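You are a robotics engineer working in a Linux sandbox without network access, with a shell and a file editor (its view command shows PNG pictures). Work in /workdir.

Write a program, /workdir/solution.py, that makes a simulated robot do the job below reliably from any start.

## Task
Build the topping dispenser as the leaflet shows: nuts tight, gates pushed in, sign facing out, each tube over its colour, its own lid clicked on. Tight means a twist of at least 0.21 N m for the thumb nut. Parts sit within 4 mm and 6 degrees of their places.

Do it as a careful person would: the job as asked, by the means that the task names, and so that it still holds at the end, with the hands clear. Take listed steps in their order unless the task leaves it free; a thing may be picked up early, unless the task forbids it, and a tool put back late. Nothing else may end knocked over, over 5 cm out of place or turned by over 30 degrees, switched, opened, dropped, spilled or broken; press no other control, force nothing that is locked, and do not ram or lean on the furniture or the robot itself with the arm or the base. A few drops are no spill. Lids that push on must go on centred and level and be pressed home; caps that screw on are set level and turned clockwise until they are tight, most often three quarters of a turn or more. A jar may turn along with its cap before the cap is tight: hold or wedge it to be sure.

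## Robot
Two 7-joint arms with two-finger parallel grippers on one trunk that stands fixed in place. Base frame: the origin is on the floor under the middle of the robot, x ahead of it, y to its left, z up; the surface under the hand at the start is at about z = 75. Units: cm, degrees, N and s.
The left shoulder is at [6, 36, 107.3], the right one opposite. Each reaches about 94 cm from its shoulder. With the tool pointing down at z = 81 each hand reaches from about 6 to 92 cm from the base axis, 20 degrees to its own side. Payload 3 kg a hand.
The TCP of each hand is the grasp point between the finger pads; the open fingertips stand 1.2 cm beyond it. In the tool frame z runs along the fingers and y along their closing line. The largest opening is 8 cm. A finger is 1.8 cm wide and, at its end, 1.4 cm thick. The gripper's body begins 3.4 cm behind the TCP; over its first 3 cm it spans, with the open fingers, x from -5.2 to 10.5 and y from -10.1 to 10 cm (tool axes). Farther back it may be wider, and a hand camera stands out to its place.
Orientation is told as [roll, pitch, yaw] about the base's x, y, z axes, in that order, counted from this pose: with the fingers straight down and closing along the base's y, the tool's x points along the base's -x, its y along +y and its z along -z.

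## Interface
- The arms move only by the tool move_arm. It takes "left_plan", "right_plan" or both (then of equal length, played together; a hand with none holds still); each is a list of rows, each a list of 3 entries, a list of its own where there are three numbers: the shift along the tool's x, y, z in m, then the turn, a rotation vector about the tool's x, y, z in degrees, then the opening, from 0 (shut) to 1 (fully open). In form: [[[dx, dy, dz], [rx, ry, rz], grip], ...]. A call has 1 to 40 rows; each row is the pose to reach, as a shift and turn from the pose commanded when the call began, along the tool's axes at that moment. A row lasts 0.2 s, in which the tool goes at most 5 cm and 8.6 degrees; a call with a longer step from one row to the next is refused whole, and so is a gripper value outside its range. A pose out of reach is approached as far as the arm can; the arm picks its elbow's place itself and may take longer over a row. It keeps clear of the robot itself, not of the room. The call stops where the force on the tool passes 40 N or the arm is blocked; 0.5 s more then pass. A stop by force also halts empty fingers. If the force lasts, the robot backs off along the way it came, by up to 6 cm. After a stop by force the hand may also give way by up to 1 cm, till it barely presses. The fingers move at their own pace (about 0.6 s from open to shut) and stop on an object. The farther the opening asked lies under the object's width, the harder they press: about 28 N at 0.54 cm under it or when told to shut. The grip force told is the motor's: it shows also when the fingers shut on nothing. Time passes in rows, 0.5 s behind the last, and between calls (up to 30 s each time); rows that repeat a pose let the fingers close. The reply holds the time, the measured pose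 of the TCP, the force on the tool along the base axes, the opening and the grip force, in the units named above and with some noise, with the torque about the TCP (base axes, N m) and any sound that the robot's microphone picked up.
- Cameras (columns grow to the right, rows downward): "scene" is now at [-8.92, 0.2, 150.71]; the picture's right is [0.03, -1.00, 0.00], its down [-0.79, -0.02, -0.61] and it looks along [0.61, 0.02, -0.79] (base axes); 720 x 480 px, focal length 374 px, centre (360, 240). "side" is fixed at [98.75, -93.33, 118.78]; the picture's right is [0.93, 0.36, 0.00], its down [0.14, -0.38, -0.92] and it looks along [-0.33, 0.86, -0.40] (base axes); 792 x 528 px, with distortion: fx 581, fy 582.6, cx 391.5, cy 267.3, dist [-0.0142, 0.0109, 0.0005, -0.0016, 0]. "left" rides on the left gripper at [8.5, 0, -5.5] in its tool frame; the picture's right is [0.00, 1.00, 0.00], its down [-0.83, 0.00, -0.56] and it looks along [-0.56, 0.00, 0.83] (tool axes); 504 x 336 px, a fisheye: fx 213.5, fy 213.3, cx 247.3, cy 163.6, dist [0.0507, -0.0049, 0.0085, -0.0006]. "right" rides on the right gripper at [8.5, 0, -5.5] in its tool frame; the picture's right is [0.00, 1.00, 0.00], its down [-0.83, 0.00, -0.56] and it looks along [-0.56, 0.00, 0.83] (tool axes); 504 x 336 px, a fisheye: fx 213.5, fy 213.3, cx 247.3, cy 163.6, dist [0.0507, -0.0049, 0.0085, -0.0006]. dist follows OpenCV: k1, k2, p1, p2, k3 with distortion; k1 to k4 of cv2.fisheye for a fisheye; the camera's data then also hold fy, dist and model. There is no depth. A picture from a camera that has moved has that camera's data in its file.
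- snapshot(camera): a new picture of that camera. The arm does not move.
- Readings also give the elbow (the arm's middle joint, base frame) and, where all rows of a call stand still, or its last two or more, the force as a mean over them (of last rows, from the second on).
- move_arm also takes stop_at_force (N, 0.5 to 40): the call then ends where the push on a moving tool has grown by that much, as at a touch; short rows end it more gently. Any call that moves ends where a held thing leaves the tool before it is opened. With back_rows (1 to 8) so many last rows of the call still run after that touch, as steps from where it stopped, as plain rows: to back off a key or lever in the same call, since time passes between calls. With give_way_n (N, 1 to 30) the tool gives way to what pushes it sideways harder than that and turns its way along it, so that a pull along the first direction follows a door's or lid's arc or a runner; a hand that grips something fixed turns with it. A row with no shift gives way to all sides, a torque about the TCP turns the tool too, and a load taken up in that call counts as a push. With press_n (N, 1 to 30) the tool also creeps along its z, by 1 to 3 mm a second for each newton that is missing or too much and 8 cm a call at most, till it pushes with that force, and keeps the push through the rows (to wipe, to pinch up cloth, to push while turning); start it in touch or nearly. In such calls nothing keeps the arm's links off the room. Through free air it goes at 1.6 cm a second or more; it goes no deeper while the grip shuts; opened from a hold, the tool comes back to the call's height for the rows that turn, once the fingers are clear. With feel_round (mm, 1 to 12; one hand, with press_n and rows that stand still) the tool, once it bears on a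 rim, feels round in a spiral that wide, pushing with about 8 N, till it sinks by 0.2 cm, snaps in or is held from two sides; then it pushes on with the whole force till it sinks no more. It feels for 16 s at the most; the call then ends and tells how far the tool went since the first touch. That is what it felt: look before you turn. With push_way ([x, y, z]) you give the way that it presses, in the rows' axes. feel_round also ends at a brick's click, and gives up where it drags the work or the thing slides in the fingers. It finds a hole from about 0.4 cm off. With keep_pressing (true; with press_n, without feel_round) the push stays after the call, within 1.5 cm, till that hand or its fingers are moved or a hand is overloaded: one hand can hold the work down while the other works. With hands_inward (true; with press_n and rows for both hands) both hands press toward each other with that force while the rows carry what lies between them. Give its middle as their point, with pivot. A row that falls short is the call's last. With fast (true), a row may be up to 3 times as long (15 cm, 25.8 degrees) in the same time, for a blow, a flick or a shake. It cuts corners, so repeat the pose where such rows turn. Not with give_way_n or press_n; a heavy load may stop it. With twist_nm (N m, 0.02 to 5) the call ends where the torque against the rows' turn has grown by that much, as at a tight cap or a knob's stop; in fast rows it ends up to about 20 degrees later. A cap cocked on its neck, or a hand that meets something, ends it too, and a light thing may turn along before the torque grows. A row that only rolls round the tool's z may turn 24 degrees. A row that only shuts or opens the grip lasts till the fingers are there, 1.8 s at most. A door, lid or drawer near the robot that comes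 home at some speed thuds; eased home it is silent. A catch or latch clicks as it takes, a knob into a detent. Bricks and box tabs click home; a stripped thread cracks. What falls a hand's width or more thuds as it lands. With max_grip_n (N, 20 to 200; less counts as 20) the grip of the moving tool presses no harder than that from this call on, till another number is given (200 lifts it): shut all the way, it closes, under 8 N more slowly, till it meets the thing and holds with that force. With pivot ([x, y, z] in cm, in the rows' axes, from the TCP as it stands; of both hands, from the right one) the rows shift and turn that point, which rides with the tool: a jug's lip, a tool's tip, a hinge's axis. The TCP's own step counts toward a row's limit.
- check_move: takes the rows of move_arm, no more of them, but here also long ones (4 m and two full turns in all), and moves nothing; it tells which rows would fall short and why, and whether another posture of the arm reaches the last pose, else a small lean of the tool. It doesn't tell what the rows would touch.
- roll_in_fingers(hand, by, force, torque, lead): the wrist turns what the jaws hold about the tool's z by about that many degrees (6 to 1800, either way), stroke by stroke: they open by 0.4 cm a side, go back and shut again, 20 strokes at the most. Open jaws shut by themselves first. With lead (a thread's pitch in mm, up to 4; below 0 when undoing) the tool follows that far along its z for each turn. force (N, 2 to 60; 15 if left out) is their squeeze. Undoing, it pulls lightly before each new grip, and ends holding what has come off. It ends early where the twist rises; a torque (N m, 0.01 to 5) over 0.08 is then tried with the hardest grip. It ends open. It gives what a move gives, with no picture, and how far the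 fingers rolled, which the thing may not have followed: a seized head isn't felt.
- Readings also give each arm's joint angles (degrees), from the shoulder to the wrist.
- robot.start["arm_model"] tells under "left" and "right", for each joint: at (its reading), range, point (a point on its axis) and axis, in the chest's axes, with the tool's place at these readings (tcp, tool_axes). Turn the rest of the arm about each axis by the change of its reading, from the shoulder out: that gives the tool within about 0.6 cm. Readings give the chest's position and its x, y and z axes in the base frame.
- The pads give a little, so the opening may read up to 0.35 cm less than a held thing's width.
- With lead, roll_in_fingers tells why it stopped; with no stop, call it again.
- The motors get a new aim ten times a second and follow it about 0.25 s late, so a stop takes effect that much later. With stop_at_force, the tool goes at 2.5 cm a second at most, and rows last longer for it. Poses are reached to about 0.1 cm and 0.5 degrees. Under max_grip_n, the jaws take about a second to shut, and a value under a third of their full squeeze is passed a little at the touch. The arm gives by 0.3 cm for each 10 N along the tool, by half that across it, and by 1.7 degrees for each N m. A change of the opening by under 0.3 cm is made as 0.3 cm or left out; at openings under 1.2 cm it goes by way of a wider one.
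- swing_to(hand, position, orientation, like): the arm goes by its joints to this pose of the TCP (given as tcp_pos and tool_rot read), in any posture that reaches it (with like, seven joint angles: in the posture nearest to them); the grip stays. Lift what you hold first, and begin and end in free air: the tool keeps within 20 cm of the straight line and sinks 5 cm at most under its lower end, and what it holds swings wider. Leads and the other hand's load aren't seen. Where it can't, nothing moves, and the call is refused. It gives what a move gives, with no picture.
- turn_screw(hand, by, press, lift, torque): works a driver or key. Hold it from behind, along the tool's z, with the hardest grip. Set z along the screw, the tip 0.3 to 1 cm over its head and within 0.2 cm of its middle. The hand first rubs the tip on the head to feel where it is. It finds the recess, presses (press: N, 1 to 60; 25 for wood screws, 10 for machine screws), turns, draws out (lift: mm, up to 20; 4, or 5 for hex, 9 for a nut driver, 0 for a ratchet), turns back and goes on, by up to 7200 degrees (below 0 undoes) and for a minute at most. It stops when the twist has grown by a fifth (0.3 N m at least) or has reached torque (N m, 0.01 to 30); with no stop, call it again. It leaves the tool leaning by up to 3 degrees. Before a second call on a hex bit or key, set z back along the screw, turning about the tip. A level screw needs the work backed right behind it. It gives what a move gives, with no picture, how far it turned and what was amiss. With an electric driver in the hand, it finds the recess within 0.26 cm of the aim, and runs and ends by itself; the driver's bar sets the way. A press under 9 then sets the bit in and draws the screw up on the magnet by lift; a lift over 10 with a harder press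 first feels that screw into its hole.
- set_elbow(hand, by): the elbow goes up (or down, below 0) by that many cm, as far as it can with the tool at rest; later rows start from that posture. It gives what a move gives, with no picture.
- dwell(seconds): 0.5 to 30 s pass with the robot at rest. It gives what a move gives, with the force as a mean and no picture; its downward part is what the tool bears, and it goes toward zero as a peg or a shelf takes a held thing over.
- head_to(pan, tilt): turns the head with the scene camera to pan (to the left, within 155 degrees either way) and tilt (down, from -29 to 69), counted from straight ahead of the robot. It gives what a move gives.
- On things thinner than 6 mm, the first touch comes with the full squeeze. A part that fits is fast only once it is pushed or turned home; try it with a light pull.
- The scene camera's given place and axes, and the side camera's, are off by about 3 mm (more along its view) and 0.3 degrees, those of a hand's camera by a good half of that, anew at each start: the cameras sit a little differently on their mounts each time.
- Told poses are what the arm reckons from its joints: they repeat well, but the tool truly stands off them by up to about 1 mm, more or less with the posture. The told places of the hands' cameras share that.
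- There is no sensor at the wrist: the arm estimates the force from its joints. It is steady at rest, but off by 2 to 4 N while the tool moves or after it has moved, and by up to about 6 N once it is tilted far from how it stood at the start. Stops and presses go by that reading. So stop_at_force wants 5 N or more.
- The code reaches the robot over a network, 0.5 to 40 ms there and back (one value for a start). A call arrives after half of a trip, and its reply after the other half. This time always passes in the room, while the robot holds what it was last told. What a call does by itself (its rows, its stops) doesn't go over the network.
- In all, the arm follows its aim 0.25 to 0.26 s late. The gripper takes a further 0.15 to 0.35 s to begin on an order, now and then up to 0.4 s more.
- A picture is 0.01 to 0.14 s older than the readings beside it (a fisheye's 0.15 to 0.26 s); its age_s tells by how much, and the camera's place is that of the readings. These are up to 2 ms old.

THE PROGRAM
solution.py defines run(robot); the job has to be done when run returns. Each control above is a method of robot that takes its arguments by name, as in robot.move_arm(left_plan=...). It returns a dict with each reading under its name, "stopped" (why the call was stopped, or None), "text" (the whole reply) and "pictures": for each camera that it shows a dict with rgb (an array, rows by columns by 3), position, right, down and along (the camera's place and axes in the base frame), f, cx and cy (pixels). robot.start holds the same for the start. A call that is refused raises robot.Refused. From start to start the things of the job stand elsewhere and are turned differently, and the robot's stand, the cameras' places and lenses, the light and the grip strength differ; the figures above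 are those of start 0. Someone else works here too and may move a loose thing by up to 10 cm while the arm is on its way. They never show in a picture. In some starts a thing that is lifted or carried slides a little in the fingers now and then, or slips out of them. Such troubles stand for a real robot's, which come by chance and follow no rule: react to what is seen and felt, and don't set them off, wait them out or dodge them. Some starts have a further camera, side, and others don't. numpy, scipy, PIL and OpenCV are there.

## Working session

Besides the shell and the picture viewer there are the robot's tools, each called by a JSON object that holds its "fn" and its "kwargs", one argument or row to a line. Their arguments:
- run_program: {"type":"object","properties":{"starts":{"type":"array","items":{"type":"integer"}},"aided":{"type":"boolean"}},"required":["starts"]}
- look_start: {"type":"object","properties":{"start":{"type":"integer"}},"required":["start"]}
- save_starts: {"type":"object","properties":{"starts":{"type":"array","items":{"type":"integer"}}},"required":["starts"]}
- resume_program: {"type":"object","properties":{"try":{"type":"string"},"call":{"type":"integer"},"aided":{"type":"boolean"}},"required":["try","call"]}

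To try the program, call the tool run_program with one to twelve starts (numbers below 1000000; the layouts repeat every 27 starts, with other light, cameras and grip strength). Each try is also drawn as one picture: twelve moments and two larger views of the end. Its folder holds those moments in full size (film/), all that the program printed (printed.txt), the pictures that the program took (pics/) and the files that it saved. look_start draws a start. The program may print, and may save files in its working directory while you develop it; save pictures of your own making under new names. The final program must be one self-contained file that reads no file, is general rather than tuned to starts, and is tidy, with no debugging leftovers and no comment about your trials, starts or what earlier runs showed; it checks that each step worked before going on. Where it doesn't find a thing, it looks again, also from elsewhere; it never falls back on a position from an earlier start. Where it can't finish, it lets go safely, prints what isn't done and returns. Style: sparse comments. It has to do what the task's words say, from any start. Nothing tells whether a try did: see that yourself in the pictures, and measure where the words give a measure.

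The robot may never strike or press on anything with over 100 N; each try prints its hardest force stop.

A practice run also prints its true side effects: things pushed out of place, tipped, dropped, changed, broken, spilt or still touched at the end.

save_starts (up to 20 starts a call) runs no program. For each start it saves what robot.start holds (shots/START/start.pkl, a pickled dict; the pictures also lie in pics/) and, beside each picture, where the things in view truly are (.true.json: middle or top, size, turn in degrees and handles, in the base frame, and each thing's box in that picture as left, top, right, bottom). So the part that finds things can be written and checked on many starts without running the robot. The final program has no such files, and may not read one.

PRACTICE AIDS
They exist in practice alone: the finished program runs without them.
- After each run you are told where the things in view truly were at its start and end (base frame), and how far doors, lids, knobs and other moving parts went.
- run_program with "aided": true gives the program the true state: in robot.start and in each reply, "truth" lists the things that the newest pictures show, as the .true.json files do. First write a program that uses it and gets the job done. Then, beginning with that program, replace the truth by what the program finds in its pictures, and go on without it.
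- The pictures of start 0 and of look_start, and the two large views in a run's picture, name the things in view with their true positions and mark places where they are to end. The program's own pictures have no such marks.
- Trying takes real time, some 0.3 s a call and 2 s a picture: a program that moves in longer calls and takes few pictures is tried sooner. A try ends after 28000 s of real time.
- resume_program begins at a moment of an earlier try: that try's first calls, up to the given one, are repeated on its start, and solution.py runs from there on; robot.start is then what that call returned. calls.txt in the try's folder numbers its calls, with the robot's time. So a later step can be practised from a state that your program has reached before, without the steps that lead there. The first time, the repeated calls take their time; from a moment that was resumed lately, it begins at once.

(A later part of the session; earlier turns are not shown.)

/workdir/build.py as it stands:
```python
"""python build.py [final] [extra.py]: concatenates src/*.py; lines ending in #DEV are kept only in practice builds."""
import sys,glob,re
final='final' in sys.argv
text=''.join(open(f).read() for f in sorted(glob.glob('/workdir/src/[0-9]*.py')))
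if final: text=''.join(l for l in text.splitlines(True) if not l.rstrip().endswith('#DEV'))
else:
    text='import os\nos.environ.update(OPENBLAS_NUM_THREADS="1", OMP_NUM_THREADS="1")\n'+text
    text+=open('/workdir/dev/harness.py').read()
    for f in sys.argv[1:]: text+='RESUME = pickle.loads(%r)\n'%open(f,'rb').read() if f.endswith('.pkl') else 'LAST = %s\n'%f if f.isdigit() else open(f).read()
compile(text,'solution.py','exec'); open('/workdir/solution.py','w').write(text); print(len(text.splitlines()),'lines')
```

```bash
cd /workdir && python build.py && wc -l src/* solution.py && ls runs | tail -15 && for s in 0 1 3 6 8 9 11 14 16 17 19 26; do echo "== $s"; grep -E "DROP|GAVEUP|TROUBLE" runs/040_start$s/log.txt | cut -c1-150; done
```

```text
2878 lines
   310 src/10_geometry.py
   249 src/20_parts.py
   270 src/30_view.py
   205 src/40_find.py
   129 src/45_bench.py
   410 src/50_arm.py
   444 src/60_plan.py
   492 src/70_handle.py
   284 src/90_run.py
  2878 solution.py
  5671 total
039_start132
039_start133
040_start0
040_start1
040_start11
040_start14
040_start16
040_start17
040_start19
040_start26
040_start3
040_start6
040_start8
040_start9
dry
== 0
[47 336s] DROP bridge 6 (55.20 -7.23 90.53|-118.6 t0.1)
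[48 338s] TROUBLE the bridge has slipped
[111 583s] DROP cup 4 (69.96 -23.18 78.89|-46.9 t0.3)
[112 585s] TROUBLE the cup has slipped
[246 1025s] DROP cup 10 (56.66 -13.57 84.51|98.1 t0.0)
[247 1026s] TROUBLE the cup has slipped
[296 1209s] DROP cup 3 (44.23 -27.16 80.78|43.9 t0.4)
[297 1211s] TROUBLE the cup has slipped
[339 1486s] TROUBLE the fingers didn't shut well on the cup
[366 1586s] TROUBLE the fingers didn't shut well on the cup
[400 1707s] TROUBLE the fingers didn't shut well on the cup
[434 1806s] TROUBLE the fingers didn't shut well on the cup
[434 1806s] GAVEUP the fingers didn't shut well on the cup
[473 1880s] DROP thumb nut 2 (80.37 12.00 80.76|166.6 t0.3)
[474 1881s] TROUBLE the thumb nut has slipped
[519 1993s] DROP thumb nut 8 (78.60 23.85 84.50|172.1 t0.1)
[520 1994s] TROUBLE the thumb nut has slipped
[758 3121s] DROP valve body 9 (69.54 12.38 88.99|117.9 t0.0)
[759 3123s] TROUBLE the valve body has slipped
[837 3302s] TROUBLE there is no way to take the valve body
[1027 4104s] DROP slide gate 3 (76.35 19.73 81.08|97.7 t0.4)
[1028 4106s] TROUBLE the slide gate has slipped
[1116 4494s] DROP slide gate 5 (82.98 25.48 77.27|-96.7 t0.7)
[1117 4495s] TROUBLE the slide gate has slipped
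[1204 4947s] DROP tube 7 (72.36 33.71 82.17|-134.7 t0.4)
[1205 4948s] TROUBLE the tube has slipped
[1376 5372s] TROUBLE a move was stopped: stopped in row 1 (right hand): the force on the tool passed its limit at 57 N (the readings are from after th
[1394 5401s] TROUBLE a move was stopped: stopped in row 1 (right hand): the force on the tool passed its limit at 81 N (the readings are from after th
[1412 5428s] TROUBLE a move was stopped: stopped in row 1 (right hand): the force on the tool passed its limit at 72 N (the readings are from after th
[1432 5459s] TROUBLE the fingers met something over the green lid
[1456 5500s] TROUBLE a move was stopped: stopped in row 1 (right hand): the force on the tool passed its limit at 40 N (the readings are from after th
[1456 5500s] GAVEUP a move was stopped: stopped in row 1 (right hand): the force on the tool passed its limit at 40 N (the readings are from after the
[1490 5633s] DROP sign holder 1 (52.42 -34.06 77.51|99.4 t0.1)
[1491 5635s] TROUBLE the sign holder has slipped
== 1
[101 472s] DROP crumb tray 5 (73.90 -3.61 80.77|78.7 t0.1)
[102 474s] TROUBLE the crumb tray has slipped
[155 615s] DROP cup 8 (76.04 -13.10 78.88|55.5 t0.1)
[156 617s] TROUBLE the cup has slipped
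[190 727s] DROP cup 2 (78.25 -0.07 77.08|110.3 t0.1)
[191 729s] TROUBLE the cup has slipped
[218 864s] TROUBLE there is no way to take the cup
[235 942s] TROUBLE there is no way to take the cup
[252 1015s] TROUBLE there is no way to take the cup
[252 1015s] GAVEUP there is no way to take the cup
[265 1070s] DROP cup 0 (90.55 -18.51 77.38|44.7 t0.2)
[266 1072s] TROUBLE the cup has slipped
[380 1684s] TROUBLE the fingers didn't shut well on the cup
[407 1766s] TROUBLE the fingers didn't shut well on the cup
[453 1882s] TROUBLE the fingers didn't shut well on the cup
[570 2218s] DROP thumb nut 1 (76.40 27.66 80.75|143.6 t0.1)
[571 2219s] TROUBLE the thumb nut has slipped
[660 2601s] TROUBLE the thumb nut has slipped
[679 2649s] TROUBLE there is no way to take the thumb nut
[694 2693s] TROUBLE there is no way to take the thumb nut
[709 2752s] TROUBLE there is no way to take the thumb nut
[724 2806s] TROUBLE there is no way to take the thumb nut
[724 2806s] GAVEUP there is no way to take the thumb nut
[738 2839s] DROP valve body 7 (79.68 32.17 80.35|149.8 t0.2)
[739 2841s] TROUBLE the valve body has slipped
[776 2994s] DROP valve body 10 (70.84 43.41 80.41|-124.4 t0.1)
[777 2996s] TROUBLE the valve body has slipped
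[829 3115s] TROUBLE the fingers didn't shut well on the valve body
[907 3259s] DROP valve body 2 (91.96 30.76 77.26|-176.1 t0.6)
[908 3261s] TROUBLE the valve body has slipped
[939 3320s] TROUBLE the fingers didn't shut well on the valve body
[1003 3456s] TROUBLE there is no way to take the valve body
[1022 3496s] TROUBLE there is no way to take the valve body
[1041 3537s] TROUBLE there is no way to take the valve body
[1056 3570s] TROUBLE there is no way to take the valve body
[1071 3605s] TROUBLE there is no way to take the valve body
[1071 3605s] GAVEUP there is no way to take the valve body
[1084 3642s] DROP slide gate 6 (79.51 30.57 80.93|104.3 t0.1)
[1085 3644s] TROUBLE the slide gate has slipped
[1209 4324s] DROP slide gate 10 (79.22 5.43 78.00|66.7 t0.1)
[1210 4327s] TROUBLE the slide gate has slipped
[1316 4807s] DROP tube 0 (66.13 60.23 78.36|-168.8 t0.1)
[1317 4809s] TROUBLE the tube has slipped
[1438 5057s] DROP brown lid 7 (54.06 -2.35 99.88|68.2 t0.0)
[1439 5059s] TROUBLE the brown lid has slipped
[1457 5106s] TROUBLE there is no way to take the brown lid
[1474 5153s] TROUBLE there is no way to take the brown lid
[1501 5278s] TROUBLE there is no way to take the brown lid
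[1554 5491s] TROUBLE there is no way to take the brown lid
[1554 5491s] GAVEUP there is no way to take the brown lid
[1570 5536s] DROP pink lid 4 (52.00 -16.97 77.03|63.5 t0.4)
[1571 5538s] TROUBLE the pink lid has slipped
[1657 5714s] DROP sign holder 2 (52.64 -23.23 77.51|80.1 t0.1)
[1658 5716s] TROUBLE the sign holder has slipped
== 3
[105 500s] DROP cup 3 (46.77 -26.38 82.63|54.2 t0.0)
[106 502s] TROUBLE the cup has slipped
[146 678s] TROUBLE the cup has slipped
[200 864s] DROP cup 3 (52.12 -7.80 80.77|112.2 t0.2)
[201 866s] TROUBLE the cup has slipped
[230 977s] TROUBLE the cup has slipped
[258 1059s] DROP cup 4 (38.45 -14.11 87.00|38.9 t0.1)
[259 1061s] TROUBLE the cup has slipped
[319 1273s] TROUBLE something is in the way under the cup
[430 1582s] DROP thumb nut 7 (77.96 15.16 82.63|162.6 t0.1)
[431 1584s] TROUBLE the thumb nut has slipped
[525 2019s] DROP slide gate 7 (56.07 37.70 84.50|163.4 t0.0)
[526 2021s] TROUBLE the slide gate has slipped
[574 2149s] DROP thumb nut 5 (67.26 29.56 87.51|55.8 t0.2)
[575 2151s] TROUBLE the thumb nut has slipped
[603 2210s] TROUBLE the fingers met something over the thumb nut
[628 2270s] TROUBLE the fingers met something over the thumb nut
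[653 2331s] TROUBLE the fingers met something over the thumb nut
[653 2331s] GAVEUP the fingers met something over the thumb nut
[666 2365s] DROP valve body 9 (82.17 22.90 78.48|-173.7 t0.3)
[667 2367s] TROUBLE the valve body has slipped
[698 2431s] DROP valve body 5 (59.72 19.50 90.15|86.6 t0.3)
[699 2433s] TROUBLE the valve body has slipped
[728 2546s] DROP valve body 5 (48.39 34.51 82.63|-4.3 t0.4)
[729 2548s] TROUBLE the valve body has slipped
[814 2784s] TROUBLE there is no way to take the valve body
[834 2851s] TROUBLE there is no way to take the valve body
[849 2921s] TROUBLE there is no way to take the valve body
[864 2969s] TROUBLE there is no way to take the valve body
[879 3038s] TROUBLE there is no way to take the valve body
[879 3038s] GAVEUP there is no way to take the valve body
[1042 4046s] DROP tube 4 (52.03 35.64 80.35|115.5 t0.1)
[1043 4050s] TROUBLE the tube has slipped
[1100 4205s] TROUBLE the fingers didn't shut well on the tube
[1226 4530s] DROP pink lid 3 (40.79 -26.07 77.02|-83.5 t0.4)
[1227 4532s] TROUBLE the pink lid has slipped
[1315 4819s] DROP sign holder 3 (50.34 -19.73 78.93|96.5 t0.2)
[1316 4820s] TROUBLE the sign holder has slipped
[1375 4991s] TROUBLE the sign holder has slipped
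== 6
[66 331s] DROP crumb tray 1 (69.95 -21.45 78.89|88.2 t0.2)
[67 332s] TROUBLE the crumb tray has slipped
[124 568s] DROP cup 10 (59.16 -1.73 88.12|77.4 t0.0)
[125 571s] TROUBLE the cup has slipped
[155 699s] DROP cup 8 (60.19 -5.06 90.50|78.8 t0.0)
[156 701s] TROUBLE the cup has slipped
[197 901s] DROP cup 5 (61.32 -0.76 82.63|79.4 t0.0)
[198 904s] TROUBLE the cup has slipped
[321 1352s] TROUBLE the fingers didn't shut well on the cup
[373 1649s] TROUBLE the fingers didn't shut well on the cup
[405 1723s] TROUBLE the fingers didn't shut well on the cup
[428 1794s] TROUBLE there is no way to take the cup
[443 1833s] TROUBLE there is no way to take the cup
[443 1833s] GAVEUP there is no way to take the cup
[486 1905s] DROP thumb nut 3 (71.96 13.41 84.51|114.8 t0.3)
[487 1907s] TROUBLE the thumb nut has slipped
[517 1989s] TROUBLE the thumb nut has slipped
[535 2036s] TROUBLE there is no way to take the thumb nut
[550 2102s] TROUBLE there is no way to take the thumb nut
[565 2157s] TROUBLE there is no way to take the thumb nut
[565 2157s] GAVEUP there is no way to take the thumb nut
[579 2215s] TROUBLE the fingers didn't shut well on the thumb nut
[694 2717s] DROP valve body 7 (81.98 25.75 78.50|88.7 t0.0)
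[695 2719s] TROUBLE the valve body has slipped
[724 2791s] DROP valve body 0 (47.21 52.93 78.88|67.5 t0.3)
[725 2794s] TROUBLE the valve body has slipped
[873 3237s] DROP slide gate 9 (67.80 33.07 82.93|144.2 t0.0)
[874 3239s] TROUBLE the slide gate has slipped
[980 3757s] DROP slide gate 10 (44.00 14.10 84.71|127.3 t0.1)
[981 3760s] TROUBLE the slide gate has slipped
[1018 3902s] DROP slide gate 1 (82.12 48.83 80.96|-102.3 t0.3)
[1019 3904s] TROUBLE the slide gate has slipped
[1217 4811s] DROP tube 7 (78.46 36.27 80.33|115.7 t0.1)
[1218 4814s] TROUBLE the tube has slipped
[1325 5059s] DROP brown lid 3 (45.38 -15.73 78.00|-0.0 t0.0)
[1326 5062s] TROUBLE the brown lid has slipped
[1388 5329s] DROP pink lid 10 (49.44 -10.93 96.51|103.7 t0.1)
[1389 5331s] TROUBLE the pink lid has slipped
[1506 5664s] TROUBLE the sign holder has slipped
[1559 5778s] DROP sign holder 2 (51.89 -27.24 77.75|97.6 t0.0)
[1560 5779s] TROUBLE the sign holder has slipped
[1669 6065s] TROUBLE the sign isn't where it was
[1703 6136s] TROUBLE the sign isn't where it was
[1737 6208s] TROUBLE the sign isn't where it was
[1737 6208s] GAVEUP the sign isn't where it was
[1746 6226s] TROUBLE the fingers met something over the sign holder
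[1771 6286s] TROUBLE the fingers met something over the sign holder
[1796 6341s] TROUBLE the fingers met something over the sign holder
[1813 6382s] TROUBLE there is no way to take the sign holder
[1828 6434s] TROUBLE there is no way to take the sign holder
[1828 6434s] GAVEUP there is no way to take the sign holder
== 8
[82 408s] DROP crumb tray 4 (76.45 -11.66 83.87|90.9 t0.4)
[83 410s] TROUBLE the crumb tray has slipped
[162 708s] DROP cup 4 (60.98 6.65 82.63|90.5 t0.0)
[163 710s] TROUBLE the cup has slipped
[217 980s] TROUBLE the cup isn't in its place
[277 1213s] DROP cup 0 (35.42 -14.18 78.26|14.8 t0.3)
[278 1214s] TROUBLE the cup has slipped
[360 1495s] TROUBLE a move was stopped: stopped in row 1 (left hand): the force on the tool passed its limit at 40 N (the readings are from after the 
[383 1542s] TROUBLE the bridge has slipped
[407 1598s] TROUBLE a move was stopped: stopped in row 1 (left hand): the force on the tool passed its limit at 40 N (the readings are from after the 
[426 1640s] TROUBLE a move was stopped: stopped in row 1 (left hand): the force on the tool passed its limit at 61 N (the readings are from after the 
[444 1674s] TROUBLE a move was stopped: stopped in row 1 (left hand): the force on the tool passed its limit at 46 N (the readings are from after the 
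[444 1674s] GAVEUP a move was stopped: stopped in row 1 (left hand): the force on the tool passed its limit at 46 N (the readings are from after the s
== 9
[46 338s] TROUBLE the crumb tray has slipped
[75 524s] DROP crumb tray 10 (42.08 -23.26 84.51|147.1 t0.1)
[76 525s] TROUBLE the crumb tray has slipped
[143 913s] DROP cup 4 (40.26 -0.19 77.01|-50.4 t0.2)
[144 915s] TROUBLE the cup has slipped
[300 1401s] DROP cup 3 (62.48 23.74 82.65|112.2 t0.3)
[301 1403s] TROUBLE the cup has slipped
[419 1739s] DROP bridge 6 (57.38 0.87 82.65|95.0 t0.1)
[420 1741s] TROUBLE the bridge has slipped
[624 2513s] DROP valve body 5 (45.05 -32.14 78.48|-45.4 t0.1)
[625 2515s] TROUBLE the valve body has slipped
[708 2698s] DROP valve body 0 (61.80 -73.50 79.73|-21.7 t0.5)
[709 2700s] TROUBLE the valve body has slipped
[821 2977s] DROP slide gate 5 (38.89 -44.31 79.13|140.0 t0.1)
[822 2979s] TROUBLE the slide gate has slipped
[857 3058s] DROP slide gate 4 (54.55 -41.82 77.16|-52.2 t0.1)
[858 3060s] TROUBLE the slide gate has slipped
[1091 4292s] DROP tube 1 (51.90 -71.65 78.37|-38.0 t0.1)
[1092 4294s] TROUBLE the tube has slipped
[1121 4360s] TROUBLE the tube has slipped
[1294 4810s] DROP pink lid 7 (55.71 26.62 85.65|107.1 t0.1)
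[1295 4812s] TROUBLE the pink lid has slipped
[1358 5035s] DROP green lid 5 (69.75 17.39 82.26|157.9 t0.1)
[1359 5038s] TROUBLE the green lid has slipped
== 11
[103 480s] DROP crumb tray 8 (79.33 -16.85 82.65|-15.6 t0.1)
[104 482s] TROUBLE the crumb tray has slipped
[188 722s] DROP cup 8 (68.81 0.29 85.00|101.3 t0.0)
[189 724s] TROUBLE the cup has slipped
[241 926s] TROUBLE there is no way to take the cup
[271 1039s] DROP cup 5 (50.89 -23.43 80.00|19.1 t0.0)
[272 1041s] TROUBLE the cup has slipped
[372 1343s] DROP thumb nut 8 (76.75 7.30 84.13|109.5 t0.0)
[373 1344s] TROUBLE the thumb nut has slipped
[460 1739s] TROUBLE there is no way to take the thumb nut
[482 1784s] TROUBLE there is no way to take the thumb nut
[499 1824s] TROUBLE there is no way to take the thumb nut
[515 1866s] TROUBLE there is no way to take the thumb nut
[532 1925s] TROUBLE there is no way to take the thumb nut
[532 1925s] GAVEUP there is no way to take the thumb nut
[545 1958s] DROP valve body 9 (77.65 7.92 83.34|116.2 t0.0)
[546 1959s] TROUBLE the valve body has slipped
[574 2147s] TROUBLE the fingers met something over the valve body
[621 2244s] TROUBLE the fingers met something over the valve body
[775 2817s] DROP slide gate 1 (81.67 45.41 77.17|142.6 t0.4)
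[776 2819s] TROUBLE the slide gate has slipped
[902 3409s] DROP slide gate 7 (72.14 11.72 89.22|87.9 t0.0)
[903 3410s] TROUBLE the slide gate has slipped
[926 3468s] TROUBLE the fingers met something over the slide gate
[949 3532s] TROUBLE the fingers met something over the slide gate
[972 3580s] TROUBLE the fingers met something over the slide gate
[997 3652s] TROUBLE the fingers met something over the slide gate
[997 3652s] GAVEUP the fingers met something over the slide gate
[1036 3752s] DROP tube 10 (62.78 4.29 94.89|90.1 t0.0)
[1037 3754s] TROUBLE the tube has slipped
[1106 3980s] DROP tube 8 (60.65 23.44 87.85|76.4 t0.2)
[1107 3982s] TROUBLE the tube has slipped
[1193 4207s] DROP pink lid 10 (59.01 -15.03 89.75|43.2 t0.1)
[1194 4209s] TROUBLE the pink lid has slipped
[1310 4596s] DROP sign holder 3 (54.93 -28.22 77.67|99.1 t0.0)
[1311 4597s] TROUBLE the sign holder has slipped
== 14
[157 646s] DROP cup 3 (53.09 -4.12 83.38|74.4 t0.0)
[158 648s] TROUBLE the cup has slipped
[194 828s] DROP cup 8 (73.08 -23.69 80.77|62.3 t0.2)
[195 830s] TROUBLE the cup has slipped
[229 956s] DROP cup 3 (46.80 -23.43 80.76|-2.7 t0.2)
[230 958s] TROUBLE the cup has slipped
[343 1261s] TROUBLE there is no way to take the cup
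[365 1331s] TROUBLE there is no way to take the cup
[381 1410s] TROUBLE there is no way to take the cup
[397 1477s] TROUBLE there is no way to take the cup
[413 1546s] TROUBLE there is no way to take the cup
[413 1546s] GAVEUP there is no way to take the cup
[514 1906s] DROP tube 2 (60.22 35.32 78.40|-20.2 t0.3)
[515 1908s] TROUBLE the tube has slipped
[550 2018s] DROP valve body 3 (41.73 55.90 78.49|74.8 t0.1)
[551 2020s] TROUBLE the valve body has slipped
[584 2106s] DROP thumb nut 9 (57.54 25.92 90.50|71.7 t0.0)
[585 2108s] TROUBLE the thumb nut has slipped
[607 2159s] TROUBLE there is no way to take the thumb nut
[636 2228s] TROUBLE the fingers didn't shut well on the thumb nut
[636 2228s] GAVEUP the fingers didn't shut well on the thumb nut
[648 2255s] DROP valve body 6 (77.41 15.95 81.47|107.0 t0.1)
[649 2257s] TROUBLE the valve body has slipped
[688 2373s] TROUBLE there is no way to take the valve body
[706 2421s] TROUBLE there is no way to take the valve body
[721 2503s] TROUBLE there is no way to take the valve body
[736 2575s] TROUBLE there is no way to take the valve body
[751 2643s] TROUBLE there is no way to take the valve body
[751 2643s] GAVEUP there is no way to take the valve body
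[808 2792s] DROP slide gate 6 (76.62 39.73 78.89|-153.5 t0.3)
[809 2793s] TROUBLE the slide gate has slipped
[869 2953s] TROUBLE the slide gate has slipped
[973 3244s] DROP slide gate 8 (78.09 28.88 87.73|87.5 t0.1)
[974 3246s] TROUBLE the slide gate has slipped
[1028 3383s] TROUBLE something is in the way under the slide gate
[1073 3552s] TROUBLE the fingers met something over the slide gate
[1096 3612s] TROUBLE the fingers met something over the slide gate
[1118 3672s] TROUBLE a move was stopped: stopped in row 1 (left hand): the force on the tool passed its limit at 42 N (the readings are from after the
[1118 3672s] GAVEUP a move was stopped: stopped in row 1 (left hand): the force on the tool passed its limit at 42 N (the readings are from after the 
[1135 3708s] DROP tube 6 (45.62 28.43 82.17|98.3 t0.2)
[1136 3710s] TROUBLE the tube has slipped
[1152 3752s] TROUBLE there is no way to take the tube
[1164 3817s] TROUBLE there is no way to take the tube
[1245 4036s] DROP brown lid 1 (54.05 -16.52 77.94|77.5 t0.0)
[1246 4039s] TROUBLE the brown lid has slipped
[1314 4295s] DROP green lid 8 (43.49 -16.80 92.02|-123.0 t0.4)
[1315 4298s] TROUBLE the green lid has slipped
[1399 4604s] DROP sign holder 0 (57.11 -24.70 77.27|85.5 t0.2)
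[1400 4605s] TROUBLE the sign holder has slipped
[1469 4757s] TROUBLE the fingers met something beside the sign
[1505 4836s] TROUBLE the fingers met something beside the sign
[1540 4917s] TROUBLE the fingers met something beside the sign
[1576 4992s] TROUBLE the fingers met something beside the sign
[1576 4992s] GAVEUP the fingers met something beside the sign
== 16
[47 280s] DROP crumb tray 7 (71.58 -3.06 90.51|38.4 t0.1)
[48 281s] TROUBLE the crumb tray has slipped
[119 699s] DROP cup 10 (60.13 -0.58 82.63|86.7 t0.0)
[120 701s] TROUBLE the cup has slipped
[204 1042s] DROP cup 3 (30.61 -17.00 87.51|45.1 t0.2)
[205 1044s] TROUBLE the cup has slipped
[282 1302s] DROP bridge 1 (54.26 7.86 84.52|88.7 t0.3)
[283 1304s] TROUBLE the bridge has slipped
[308 1350s] TROUBLE the fingers met something over the bridge
[336 1526s] TROUBLE the fingers met something over the bridge
[359 1654s] TROUBLE the fingers met something over the bridge
[388 1761s] TROUBLE the fingers met something over the bridge
[388 1761s] GAVEUP the fingers met something over the bridge
[423 1830s] DROP sign holder 1 (59.24 -26.49 79.79|90.7 t0.2)
[424 1831s] TROUBLE the sign holder has slipped
[537 2260s] TROUBLE the sign isn't where it was
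[570 2333s] TROUBLE the sign isn't where it was
[604 2408s] TROUBLE the sign isn't where it was
[640 2493s] TROUBLE the sign isn't where it was
[640 2493s] GAVEUP the sign isn't where it was
== 17
[47 321s] DROP sign holder 0 (58.60 30.41 77.13|56.0 t0.2)
[48 323s] TROUBLE the sign holder has slipped
[114 590s] DROP slide gate 10 (44.78 -13.98 77.61|-89.5 t0.2)
[115 591s] TROUBLE the slide gate has slipped
[163 837s] DROP cup 0 (46.85 2.02 77.02|-28.8 t0.4)
[164 839s] TROUBLE the cup has slipped
[219 1075s] DROP cup 3 (61.48 26.23 77.51|-15.0 t0.2)
[220 1076s] TROUBLE the cup has slipped
[267 1269s] TROUBLE a move was stopped: stopped in row 13 (left hand): the held thing left the tool; the commanded pose is now the measured one
[267 1269s] GAVEUP a move was stopped: stopped in row 13 (left hand): the held thing left the tool; the commanded pose is now the measured one
[280 1321s] DROP crumb tray 1 (40.60 31.98 78.88|57.0 t0.1)
[281 1322s] TROUBLE the crumb tray has slipped
[416 1710s] DROP bridge 3 (66.42 -4.38 87.50|-98.0 t0.0)
[417 1711s] TROUBLE the bridge has slipped
[538 2088s] DROP thumb nut 6 (62.07 -25.53 82.63|-79.8 t0.1)
[539 2090s] TROUBLE the thumb nut has slipped
[637 2463s] DROP valve body 0 (35.21 -3.90 78.57|-81.1 t0.3)
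[638 2465s] TROUBLE the valve body has slipped
[702 2672s] DROP valve body 2 (77.08 -41.21 80.76|-94.8 t0.3)
[703 2674s] TROUBLE the valve body has slipped
[913 3384s] DROP slide gate 8 (41.84 -30.98 82.90|160.6 t0.5)
[914 3385s] TROUBLE the slide gate has slipped
[943 3453s] DROP slide gate 6 (35.98 -32.40 79.07|48.4 t0.1)
[944 3455s] TROUBLE the slide gate has slipped
[1109 4394s] DROP tube 2 (58.91 -48.89 78.47|131.8 t0.1)
[1110 4396s] TROUBLE the tube has slipped
[1185 4591s] DROP tube 1 (47.78 -20.82 78.47|-117.1 t0.2)
[1186 4593s] TROUBLE the tube has slipped
[1249 4753s] DROP brown lid 1 (87.39 23.55 77.02|57.8 t0.5)
[1250 4755s] TROUBLE the brown lid has slipped
[1314 4907s] DROP pink lid 4 (77.99 26.82 80.75|-57.3 t0.0)
[1315 4909s] TROUBLE the pink lid has slipped
[1424 5282s] TROUBLE there is no way to take the sign holder
[1461 5384s] TROUBLE there is no way to take the sign holder
[1498 5478s] TROUBLE there is no way to take the sign holder
[1535 5575s] TROUBLE there is no way to take the sign holder
[1572 5676s] TROUBLE there is no way to take the sign holder
[1572 5676s] GAVEUP there is no way to take the sign holder
== 19
[91 446s] DROP crumb tray 6 (76.21 -1.20 80.75|23.8 t0.1)
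[92 448s] TROUBLE the crumb tray has slipped
[156 704s] DROP cup 7 (58.84 -9.39 85.05|64.0 t0.1)
[157 707s] TROUBLE the cup has slipped
[211 943s] DROP cup 7 (49.76 -4.30 84.50|149.1 t0.1)
[212 946s] TROUBLE the cup has slipped
[316 1561s] TROUBLE the cup can't be made out
[386 1875s] TROUBLE the cup can't be made out
[456 2229s] TROUBLE the cup can't be made out
[526 2492s] TROUBLE the cup can't be made out
[596 2819s] TROUBLE the cup can't be made out
[596 2819s] GAVEUP the cup can't be made out
[612 2874s] DROP bridge 2 (48.96 6.88 82.68|-70.7 t0.2)
[613 2876s] TROUBLE the bridge has slipped
[664 3076s] DROP thumb nut 0 (69.08 32.40 84.50|75.2 t0.2)
[665 3077s] TROUBLE the thumb nut has slipped
[747 3406s] TROUBLE there is no way to take the thumb nut
[762 3444s] TROUBLE there is no way to take the thumb nut
[774 3489s] TROUBLE there is no way to take the thumb nut
[786 3535s] TROUBLE there is no way to take the thumb nut
[798 3579s] TROUBLE there is no way to take the thumb nut
[798 3579s] GAVEUP there is no way to take the thumb nut
[836 3675s] DROP valve body 8 (69.32 39.84 80.37|-136.0 t0.5)
[837 3679s] TROUBLE the valve body has slipped
[870 3759s] DROP valve body 7 (76.87 49.59 79.90|-127.5 t0.5)
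[871 3763s] TROUBLE the valve body has slipped
[1093 4646s] DROP slide gate 0 (82.00 24.27 77.12|-175.8 t0.1)
[1094 4648s] TROUBLE the slide gate has slipped
[1206 5169s] DROP slide gate 10 (78.21 21.33 77.25|113.2 t0.1)
[1207 5171s] TROUBLE the slide gate has slipped
[1339 5621s] DROP tube 7 (50.34 20.96 82.19|106.4 t0.2)
[1340 5624s] TROUBLE the tube has slipped
[1400 5741s] DROP brown lid 3 (44.43 -25.30 77.03|1.1 t0.4)
[1401 5744s] TROUBLE the brown lid has slipped
[1533 6200s] TROUBLE the fingers met something over the green lid
[1567 6273s] DROP green lid 3 (62.35 -10.52 88.50|-7.1 t0.0)
[1568 6276s] TROUBLE the green lid has slipped
[1714 6617s] DROP sign holder 3 (48.37 -24.74 78.00|98.0 t0.0)
[1715 6618s] TROUBLE the sign holder has slipped
== 26
[46 249s] DROP crumb tray 1 (82.45 -40.61 77.00|-66.6 t0.0)
[47 250s] TROUBLE the crumb tray has slipped
[97 405s] DROP cup 1 (55.43 -4.32 80.77|80.0 t0.3)
[98 407s] TROUBLE the cup has slipped
[124 543s] DROP cup 5 (46.14 -17.90 80.76|66.6 t0.1)
[125 545s] TROUBLE the cup has slipped
[178 765s] DROP cup 10 (59.68 -2.89 82.64|75.4 t0.1)
[179 767s] TROUBLE the cup has slipped
[242 1161s] TROUBLE something is in the way under the cup
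[247 1170s] TROUBLE something is in the way under the cup
[252 1180s] TROUBLE something is in the way under the cup
[257 1190s] TROUBLE something is in the way under the cup
[257 1190s] GAVEUP something is in the way under the cup
[314 1317s] DROP bridge 0 (80.09 -4.27 77.08|96.9 t0.1)
[315 1319s] TROUBLE the bridge has slipped
[373 1463s] DROP thumb nut 2 (67.23 30.39 80.75|141.1 t0.0)
[374 1465s] TROUBLE the thumb nut has slipped
[482 1951s] DROP valve body 5 (74.77 22.05 80.00|-63.3 t0.0)
[483 1952s] TROUBLE the valve body has slipped
[592 2371s] DROP valve body 9 (61.20 -0.53 90.51|86.8 t0.0)
[593 2373s] TROUBLE the valve body has slipped
[687 2643s] TROUBLE there is no way to take the valve body
[708 2701s] TROUBLE there is no way to take the valve body
[723 2759s] TROUBLE there is no way to take the valve body
[738 2816s] TROUBLE there is no way to take the valve body
[753 2864s] TROUBLE there is no way to take the valve body
[753 2864s] GAVEUP there is no way to take the valve body
[766 2918s] DROP slide gate 3 (79.98 32.69 77.37|33.9 t0.0)
[767 2920s] TROUBLE the slide gate has slipped
[870 3450s] DROP slide gate 1 (71.68 27.77 77.20|-55.1 t0.4)
[871 3451s] TROUBLE the slide gate has slipped
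[956 3796s] DROP tube 8 (59.20 -8.07 93.05|88.0 t0.1)
[957 3798s] TROUBLE the tube has slipped
[986 3916s] TROUBLE the fingers met something over the tube
[1008 3981s] TROUBLE the fingers met something over the tube
[1030 4047s] TROUBLE the fingers met something over the tube
[1052 4128s] TROUBLE the fingers met something over the tube
[1052 4128s] GAVEUP the fingers met something over the tube
[1064 4160s] DROP tube 1 (31.39 34.64 86.29|-123.2 t0.1)
[1065 4161s] TROUBLE the tube has slipped
[1123 4290s] DROP pink lid 2 (45.77 -40.82 78.89|53.3 t0.2)
[1124 4292s] TROUBLE the pink lid has slipped
[1200 4561s] TROUBLE there is no way to take the sign holder
[1235 4750s] TROUBLE there is no way to take the sign holder
[1270 4963s] TROUBLE there is no way to take the sign holder
[1308 5146s] TROUBLE there is no way to take the sign holder
[1345 5324s] TROUBLE there is no way to take the sign holder
[1345 5324s] GAVEUP there is no way to take the sign holder
```

```bash
cd /workdir && cat src/20_parts.py
```

```text
# ---------------------------------------------------------------- the kit

SIDES = (-1, 1)
COLUMNS = (-1, 0, 1)
PITCH = 7.6
ROW_Y = 0.7
POST_X = 14.0
CLIP_Y = -4.9
BASE_TOP = 1.6
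POST_TOP = 9.4
TRAY_FLOOR = 0.4
NUT_HEIGHT = 1.77
SIGN_LENGTH = 18
BRIDGE_TOP = POST_TOP + 1.2
FLAVOURS = ("brown", "pink", "green")


@dataclass(frozen=True)
class Grip:
    """Where the TCP goes on a part, how wide the part is there, and the hand's turns about the part's z."""
    centre: tuple
    width: float
    yaws: tuple = (0,)
    cost: float = 0.0
    play: float = 1.6
    pitches: tuple = (-180, 180)
    rough: bool = False  # good only for moving the part on the table
    slant: tuple = (0, 0, 0)  # of the grip's axes against the part's


@dataclass(eq=False)
class Kind:
    name: str
    shape: Shape
    period: int = 360  # of its symmetry about z, 0 if it is round
    grips: tuple = ()
    tipped: tuple = ()  # other ways to lie than upright
    rights_itself: tuple = ()  # tilts from which it drops to a less tipped way to lie
    leads: tuple = ((0, 0, 0),)  # the points that enter its seat first
    twins: tuple = ()  # turns after which it looks nearly the same
    deck: float = None  # the height at which a fallen part may lie on it

    @cached_property
    def symmetries(self):
        return [turn(z=yaw) for yaw in range(0, 360, self.period or 15)]

    @cached_property
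    def propped(self):
        """Evenly spread ways to lean on something."""
        step, most = (8, 40) if self.shape.radius > 6 else (30 if self.period else 12, 180)
        return [self.resting(turn(x=tilt) @ turn(z=spin)) for tilt in spread(0, most, step)[1:]
                for spin in np.arange(0, self.period or 1, step / max(np.sin(np.radians(tilt)), 0.01))]

    def resting(self, rotation):
        return shift(z=-apply(rotation, self.shape.skin)[:, 2].min()) @ rotation

    def tilted(self, pose, tilt):
        """A pose on the table like the given one, but with another tilt."""
        return raised(self.resting(pose @ turn(*tilt_axis(pose) * (tilt - tilt_of(pose)))), TABLE_Z)

    def less_tipped(self, pose):
        """The poses in which a part that is turned back from this one may be let go, the most upright first."""
        ups = np.array([(way @ symmetry)[2, :3] for way in self.tipped for symmetry in self.symmetries])
        tilts = [tilt for tilt in map(round, map(tilt_of, self.tipped))
                 if tilt < tilt_of(pose) - 20 and (ups @ self.tilted(pose, tilt)[2, :3]).max() > 0.98]
        tilts += [tilt for tilt in self.rights_itself if tilt < tilt_of(pose) - 50]
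        return [self.tilted(pose, tilt) for tilt in sorted({0, *tilts})]

    def settled(self, pose):
        return self.tilted(pose, max(tilt for tilt in (0, *map(tilt_of, self.tipped)) if tilt < tilt_of(pose) + 5))


@dataclass(eq=False)
class Thing:
    kind: Kind
    pose: np.ndarray
    score: float = 1.0
    flavour: str = None
    parent: "Thing" = None

    @property
    def centre(self):
        return apply(self.pose, self.kind.shape.centre)

    def distance(self, points):
        return self.kind.shape.distance(apply(inverse(self.pose), points))

    def surface(self, count=10000):
        return apply(self.pose, thinned(self.kind.shape.skin, count))


def span(half, middle=0.0):
    return middle - half, middle + half


def stand_shape():
    rib, clip = (BASE_TOP, BASE_TOP + 0.4), (BASE_TOP, 2.8)
    solids = [Box(span(15.74), span(6.03), (0, 1.43), "black")]
    for side in SIDES:
        solids += [Round((BASE_TOP, POST_TOP), 0.9, at=(side * POST_X, ROW_Y)),
                   Round((POST_TOP, 11.65), 0.37, at=(side * POST_X, ROW_Y)),
                   Box(span(6.05), span(0.14, ROW_Y + side * 4.05), rib),
                   Box(span(0.14, side * 11.85), span(2.5, ROW_Y), rib),
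                   Box(span(0.15, side * 9.25), span(0.62, CLIP_Y), clip)]
        solids += [Box(span(0.84, side * 8.26), span(0.16, CLIP_Y + cheek * 0.46), clip) for cheek in SIDES]
    return Shape(solids)


def tray_shape():
    solids = [Box(span(11.2), span(3.4), (0, 0.28), "grey", drawn=False)]
    solids += [Round((0.28, 0.72), 2.94, bore=2.67, at=(k * PITCH, 0)) for k in COLUMNS]
    for side, (half, z) in itertools.product(SIDES, ((3.42, (0.2, 0.7)), (3.55, (0.7, 1.2)), (3.66, (1.2, 1.6)))):
        solids += [Box(span(7.8 + half), span(0.05, side * half), z, drawn=False),
                   Box(span(0.05, side * (7.8 + half)), span(half), z, drawn=False)]
    return Shape(solids, [rectangle(7.8 + half, half, z, 0.3) for half, z in ((3.77, 1.6), (3.58, 1.6), (3.32, 0.28))])


def bridge_shape():
    ribs = [Box(span(0.125, k * PITCH + side * 2.645), span(2.2), (1.2, 1.6), drawn=False)
            for k in COLUMNS for side in SIDES]
    holes = [(k * PITCH, 0, 1.15, -9) for k in COLUMNS] + [(side * POST_X, 0, 0.45, -9) for side in SIDES]
    return Shape([Box(span(15.7), span(2.8), (0, 1.2), "wood", holes=holes)] + ribs)


def valve_shape():
    return Shape([Round((0, 2.2), 1.06), Box(span(2.4), span(2.5), (2.2, 2.66), "grey"),
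                  *[Box((side * 1.59, side * 2.4), span(2.5), (2.66, 3.52)) for side in SIDES],
                  Box(span(2.4), span(2.5), (3.52, 4.04), "grey"), Round((4.04, 5.5), 2.06, bore=1.6)], step=0.2)


def sign_shape():
    labels = [Box(span(2.8, 6 * k), (-0.23, -0.2), (1.4, 2.5), colour, drawn=False)
              for k, colour in enumerate(FLAVOURS, -1)]
    back = Box(span(SIGN_LENGTH / 2), (0.19, 0.2), (1.4, 2.5), "grey", drawn=False)
    return Shape([Box(span(SIGN_LENGTH / 2), span(0.2), (0, 2.6)), back, *labels], step=0.2)


def cup_shape():
    return Shape([Round((0, 0.33), 2.45), Round((0.33, 3.15), 2.45, "grey", bore=2.16)], step=0.2)


def gate_shape():
    return Shape([Box(span(1.39), (-1.85, 2.88), (0, 0.7), "orange"),
                  Box(span(1.39), (2.88, 3.19), (0.17, 0.53), drawn=False),
                  Box(span(1.36), (-3.18, -1.85), (0, 2.53), "orange")],
                 [segment((-1.39, 3.19, z), (1.39, 3.19, z), 0.2) for z in (0.17, 0.53)], step=0.2)


def tube_shape(spout="filled", filling="filled"):
    return Shape([Round((0, 1.85), 1.48, spout), Round((1.85, 3.05), (1.48, 2.45), spout),
                  Round((3.05, 7.5), 2.45, filling), Round((7.5, 8.9), 2.45), Round((8.9, 9.1), 2.45, "grey")],
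                 [circle(0, 0, 3.05, 2.45, 0.2)], step=0.2)


def lid_shape(colour):
    return Shape([Round((0, 0.7), 2.79, colour, bore=2.5), Round((0.7, 1.37), 2.79, colour)], step=0.2)


def holder_shape():
    rails = [Box(span(6), (side * 0.35, side * 0.94), (0.56, 1.56), "wood") for side in SIDES]
    return Shape([Box(span(6), span(2.2), (0, 0.56), "wood")] + rails)


def outline_shape(top):
    return Shape([Box(span(15.7), span(2.8, ROW_Y), (POST_TOP, 12.4)), Box(span(10.4), span(2.8, ROW_Y), (12.4, top))],
                 step=2)


def axial_grips(width, *heights, yaws=(0,)):
    return tuple(Grip((0, 0, z), width, yaws, 0.3 * k) for k, z in enumerate(heights))


def round_grips(width, *heights):
    """Grips on the axis, and one short of it for a part that is hard to reach."""
    return axial_grips(width, *heights) + (Grip((0.9, 0, heights[1]), width, (0,), 5, 1.6, (30, 60), True),)


def turning_grips(width, *heights):
    """Slanted grips just short of the axis, with which a flat round part can be stood on its rim."""
    return tuple(Grip((0.3 * side, 0, z), width, (0,), 1, 1.6, tuple(sorted((38 * side, 150 * side))), True)
                 for z in heights for side in SIDES)


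def makeshift_grips(thing):
    """Level grips from all sides on a part as it lies. It may turn as the fingers shut."""
    skin, rotation, grips = thing.surface(), thing.pose[:3, :3], []
    grid = np.stack(np.meshgrid(*map(spread, skin.min(0), skin.max(0), [0.12] * 3)), -1).reshape(-1, 3)
    body = grid[thing.distance(grid) < 0.05] - thing.pose[:3, 3]
    low, high = body[:, 2].min(), body[:, 2].max()
    for tips, yaw in itertools.product((high - 0.9, (low + high) / 2 - 0.45), range(0, 180, 15)):
        upper = body[body[:, 2] > tips] @ turn(z=yaw)[:3, :3]
        middle = upper[:, 0].mean()
        x, y, z = upper[np.abs(upper[:, 0] - middle) < 0.9].T
        width, core = np.ptp(y), y[(np.abs(x - middle) < 0.3) & (z > tips + 0.3)]
        if width < 7 and len(core) and np.ptp(y[z > tips + 0.3]) > width - 0.15:
            centre = apply(turn(z=yaw), (middle, y.min() + width / 2, tips + 1.25))
            grips.append(Grip(tuple(centre), width, (yaw, yaw + 180), 3 * (width - np.ptp(core)), min(1.6, 8 - width),
                              (-52, 52), True, tuple(rotvec(rotation.T))))
    return grips


ON_SIDE, UPSIDE_DOWN = turn(x=90), turn(x=180)
ACROSS = (90, 270)
STAND = Kind("stand", stand_shape(), deck=BASE_TOP)
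TRAY = Kind("crumb tray", tray_shape(), 180,
            tuple(Grip((x, 3.6, z), 0.3, (0, 180), z + abs(x)) for x in (0, -4, 4, -8, 8) for z in (1.95, 2.15)),
            deck=TRAY_FLOOR)
BRIDGE = Kind("bridge", bridge_shape(), 180,
              axial_grips(5.6, 1.4, 1.7) + tuple(Grip((x, 0, z), 5.54, ACROSS, z + x / 4, 0.66)
                                                for x in (0, PITCH) for z in (2.46, 2.6, 2.7)),
              leads=((-POST_X, 0, 0), (POST_X, 0, 0)), deck=1.2)
CUP = Kind("cup", cup_shape(), 0, round_grips(4.9, 2.95, 3.25, 2.0, 1.3), (ON_SIDE, UPSIDE_DOWN), (15, 30, 105))
NUT = Kind("thumb nut", Shape([Round((0.4, NUT_HEIGHT), 1.46, "black", bore=0.39), Round((0, 0.4), 0.9)], step=0.2), 0,
           axial_grips(2.95, 1.6, 1.95) + turning_grips(2.95, 1.7, 0.1), (ON_SIDE, UPSIDE_DOWN), (15, 30, 105))
VALVE = Kind("valve body", valve_shape(), 180,
             (Grip((0, 0, 5.5), 4.1, range(0, 180, 15), pitches=(0, 0)), Grip((0, 0, 5.72), 4.1, range(0, 180, 15), 0.3),
              Grip((0, 0, 3.7), 4.8, (90,), -3), Grip((0, 0, 3.7), 5.0, cost=-3),
              Grip((0, 0, 2.3), 4.8, (90,), 2, rough=True)),
             tuple(turn(*axis) for tilt in (56, 90, 103) for axis in ((tilt, 0), (0, tilt))) + (UPSIDE_DOWN,),
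             twins=(turn(z=90),))
GATE = Kind("slide gate", gate_shape(), 360,
            (Grip((0, -2.9, 2.0), 2.8, ACROSS), Grip((0, -2.5, 1.9), 2.8, ACROSS, 0.3),
             Grip((0, -3.4, 2.0), 2.8, ACROSS, 1.5), Grip((0, -2.52, 2.4), 1.35, (0, 180), 0.5),
             *[Grip((0.5 * side, -2.52, 2.4), 1.35, (0, 180), 2, rough=True) for side in SIDES],
             *[Grip((0, -1.4, z), 2.8, ACROSS, 2, rough=True) for z in (1.7, 0.2)]),
            (turn(y=90), turn(y=-90), turn(x=90), turn(x=-160)), (15, 30, 70), ((-1.4, 3.2, 0), (1.4, 3.2, 0)))
TUBE = Kind("tube", tube_shape(), 0, round_grips(5.0, 7.4, 8.4, 6.0, 4.6), (ON_SIDE,))
TUBE_SHAPES = {flavour: tube_shape(flavour, "black" if flavour == "brown" else flavour) for flavour in FLAVOURS}
LIDS = [Kind(f"{colour} lid", lid_shape(colour), 0, round_grips(5.6, 1.4, 1.7) + turning_grips(5.6, -0.3),
             (ON_SIDE, UPSIDE_DOWN), (15, 30)) for colour in FLAVOURS]
SIGN = Kind("sign", sign_shape(), 360, (Grip((0, 0, 2.6), 0.4, (0, 180)),), (turn(x=90), turn(x=-90)))
HOLDER = Kind("sign holder", holder_shape(), 360,
              tuple(Grip((0, 0, z), 1.9, (0, 180), cost, pitches=(-20, 20)) for z, cost in ((1.95, 0), (2.2, 0.5))))
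IN_HOLDER = shift(z=0.6)
RACK_FLOOR = 0.65
RACK_HOLES = [(8.2 * k, y, radius, RACK_FLOOR) for k in COLUMNS for y, radius in ((4, 1.64), (-4, 1.25))]
RACK = Kind("rack", Shape([Box(span(11.5), span(7), (0, 2.75), "wood", holes=RACK_HOLES)]), deck=2.75)
LEAFLET = Kind("leaflet", Shape([Box(span(21), (0, 0.1), (0.5, 30.5), "grey")],
                                [segment((x, 0, 1.3), (x, 0, 27.4), 0.6) for x in (-10.1, 0, 10.1)]
                                + [segment((-20, 0, z), (20, 0, z), 0.6) for z in (10, 18.7, 27.4)], step=0.6))
LEAFLET_LEAN = turn(x=-30)
EASEL_FOOT = Kind("easel", Shape([Box(span(21), (0, 18.5), (0, 0.5))], step=1), deck=0.5)
TABLE_HALF = np.array([40.5, 60.0])
TABLE = Kind("table", Shape([Box(*map(span, TABLE_HALF), (-0.1, 0), "grey")], step=1.5), 180, deck=0)
ELBOW_ROOM = Kind("room for a hand", Shape([Round((-5, 10), 11)], step=3))
HALF_BUILT, BUILT = Kind("half a dispenser", outline_shape(13.9)), Kind("dispenser", outline_shape(22.4))
WALL = Kind("wall", Shape([Box(span(150), (0, 40), (0, 100))], step=10))
```

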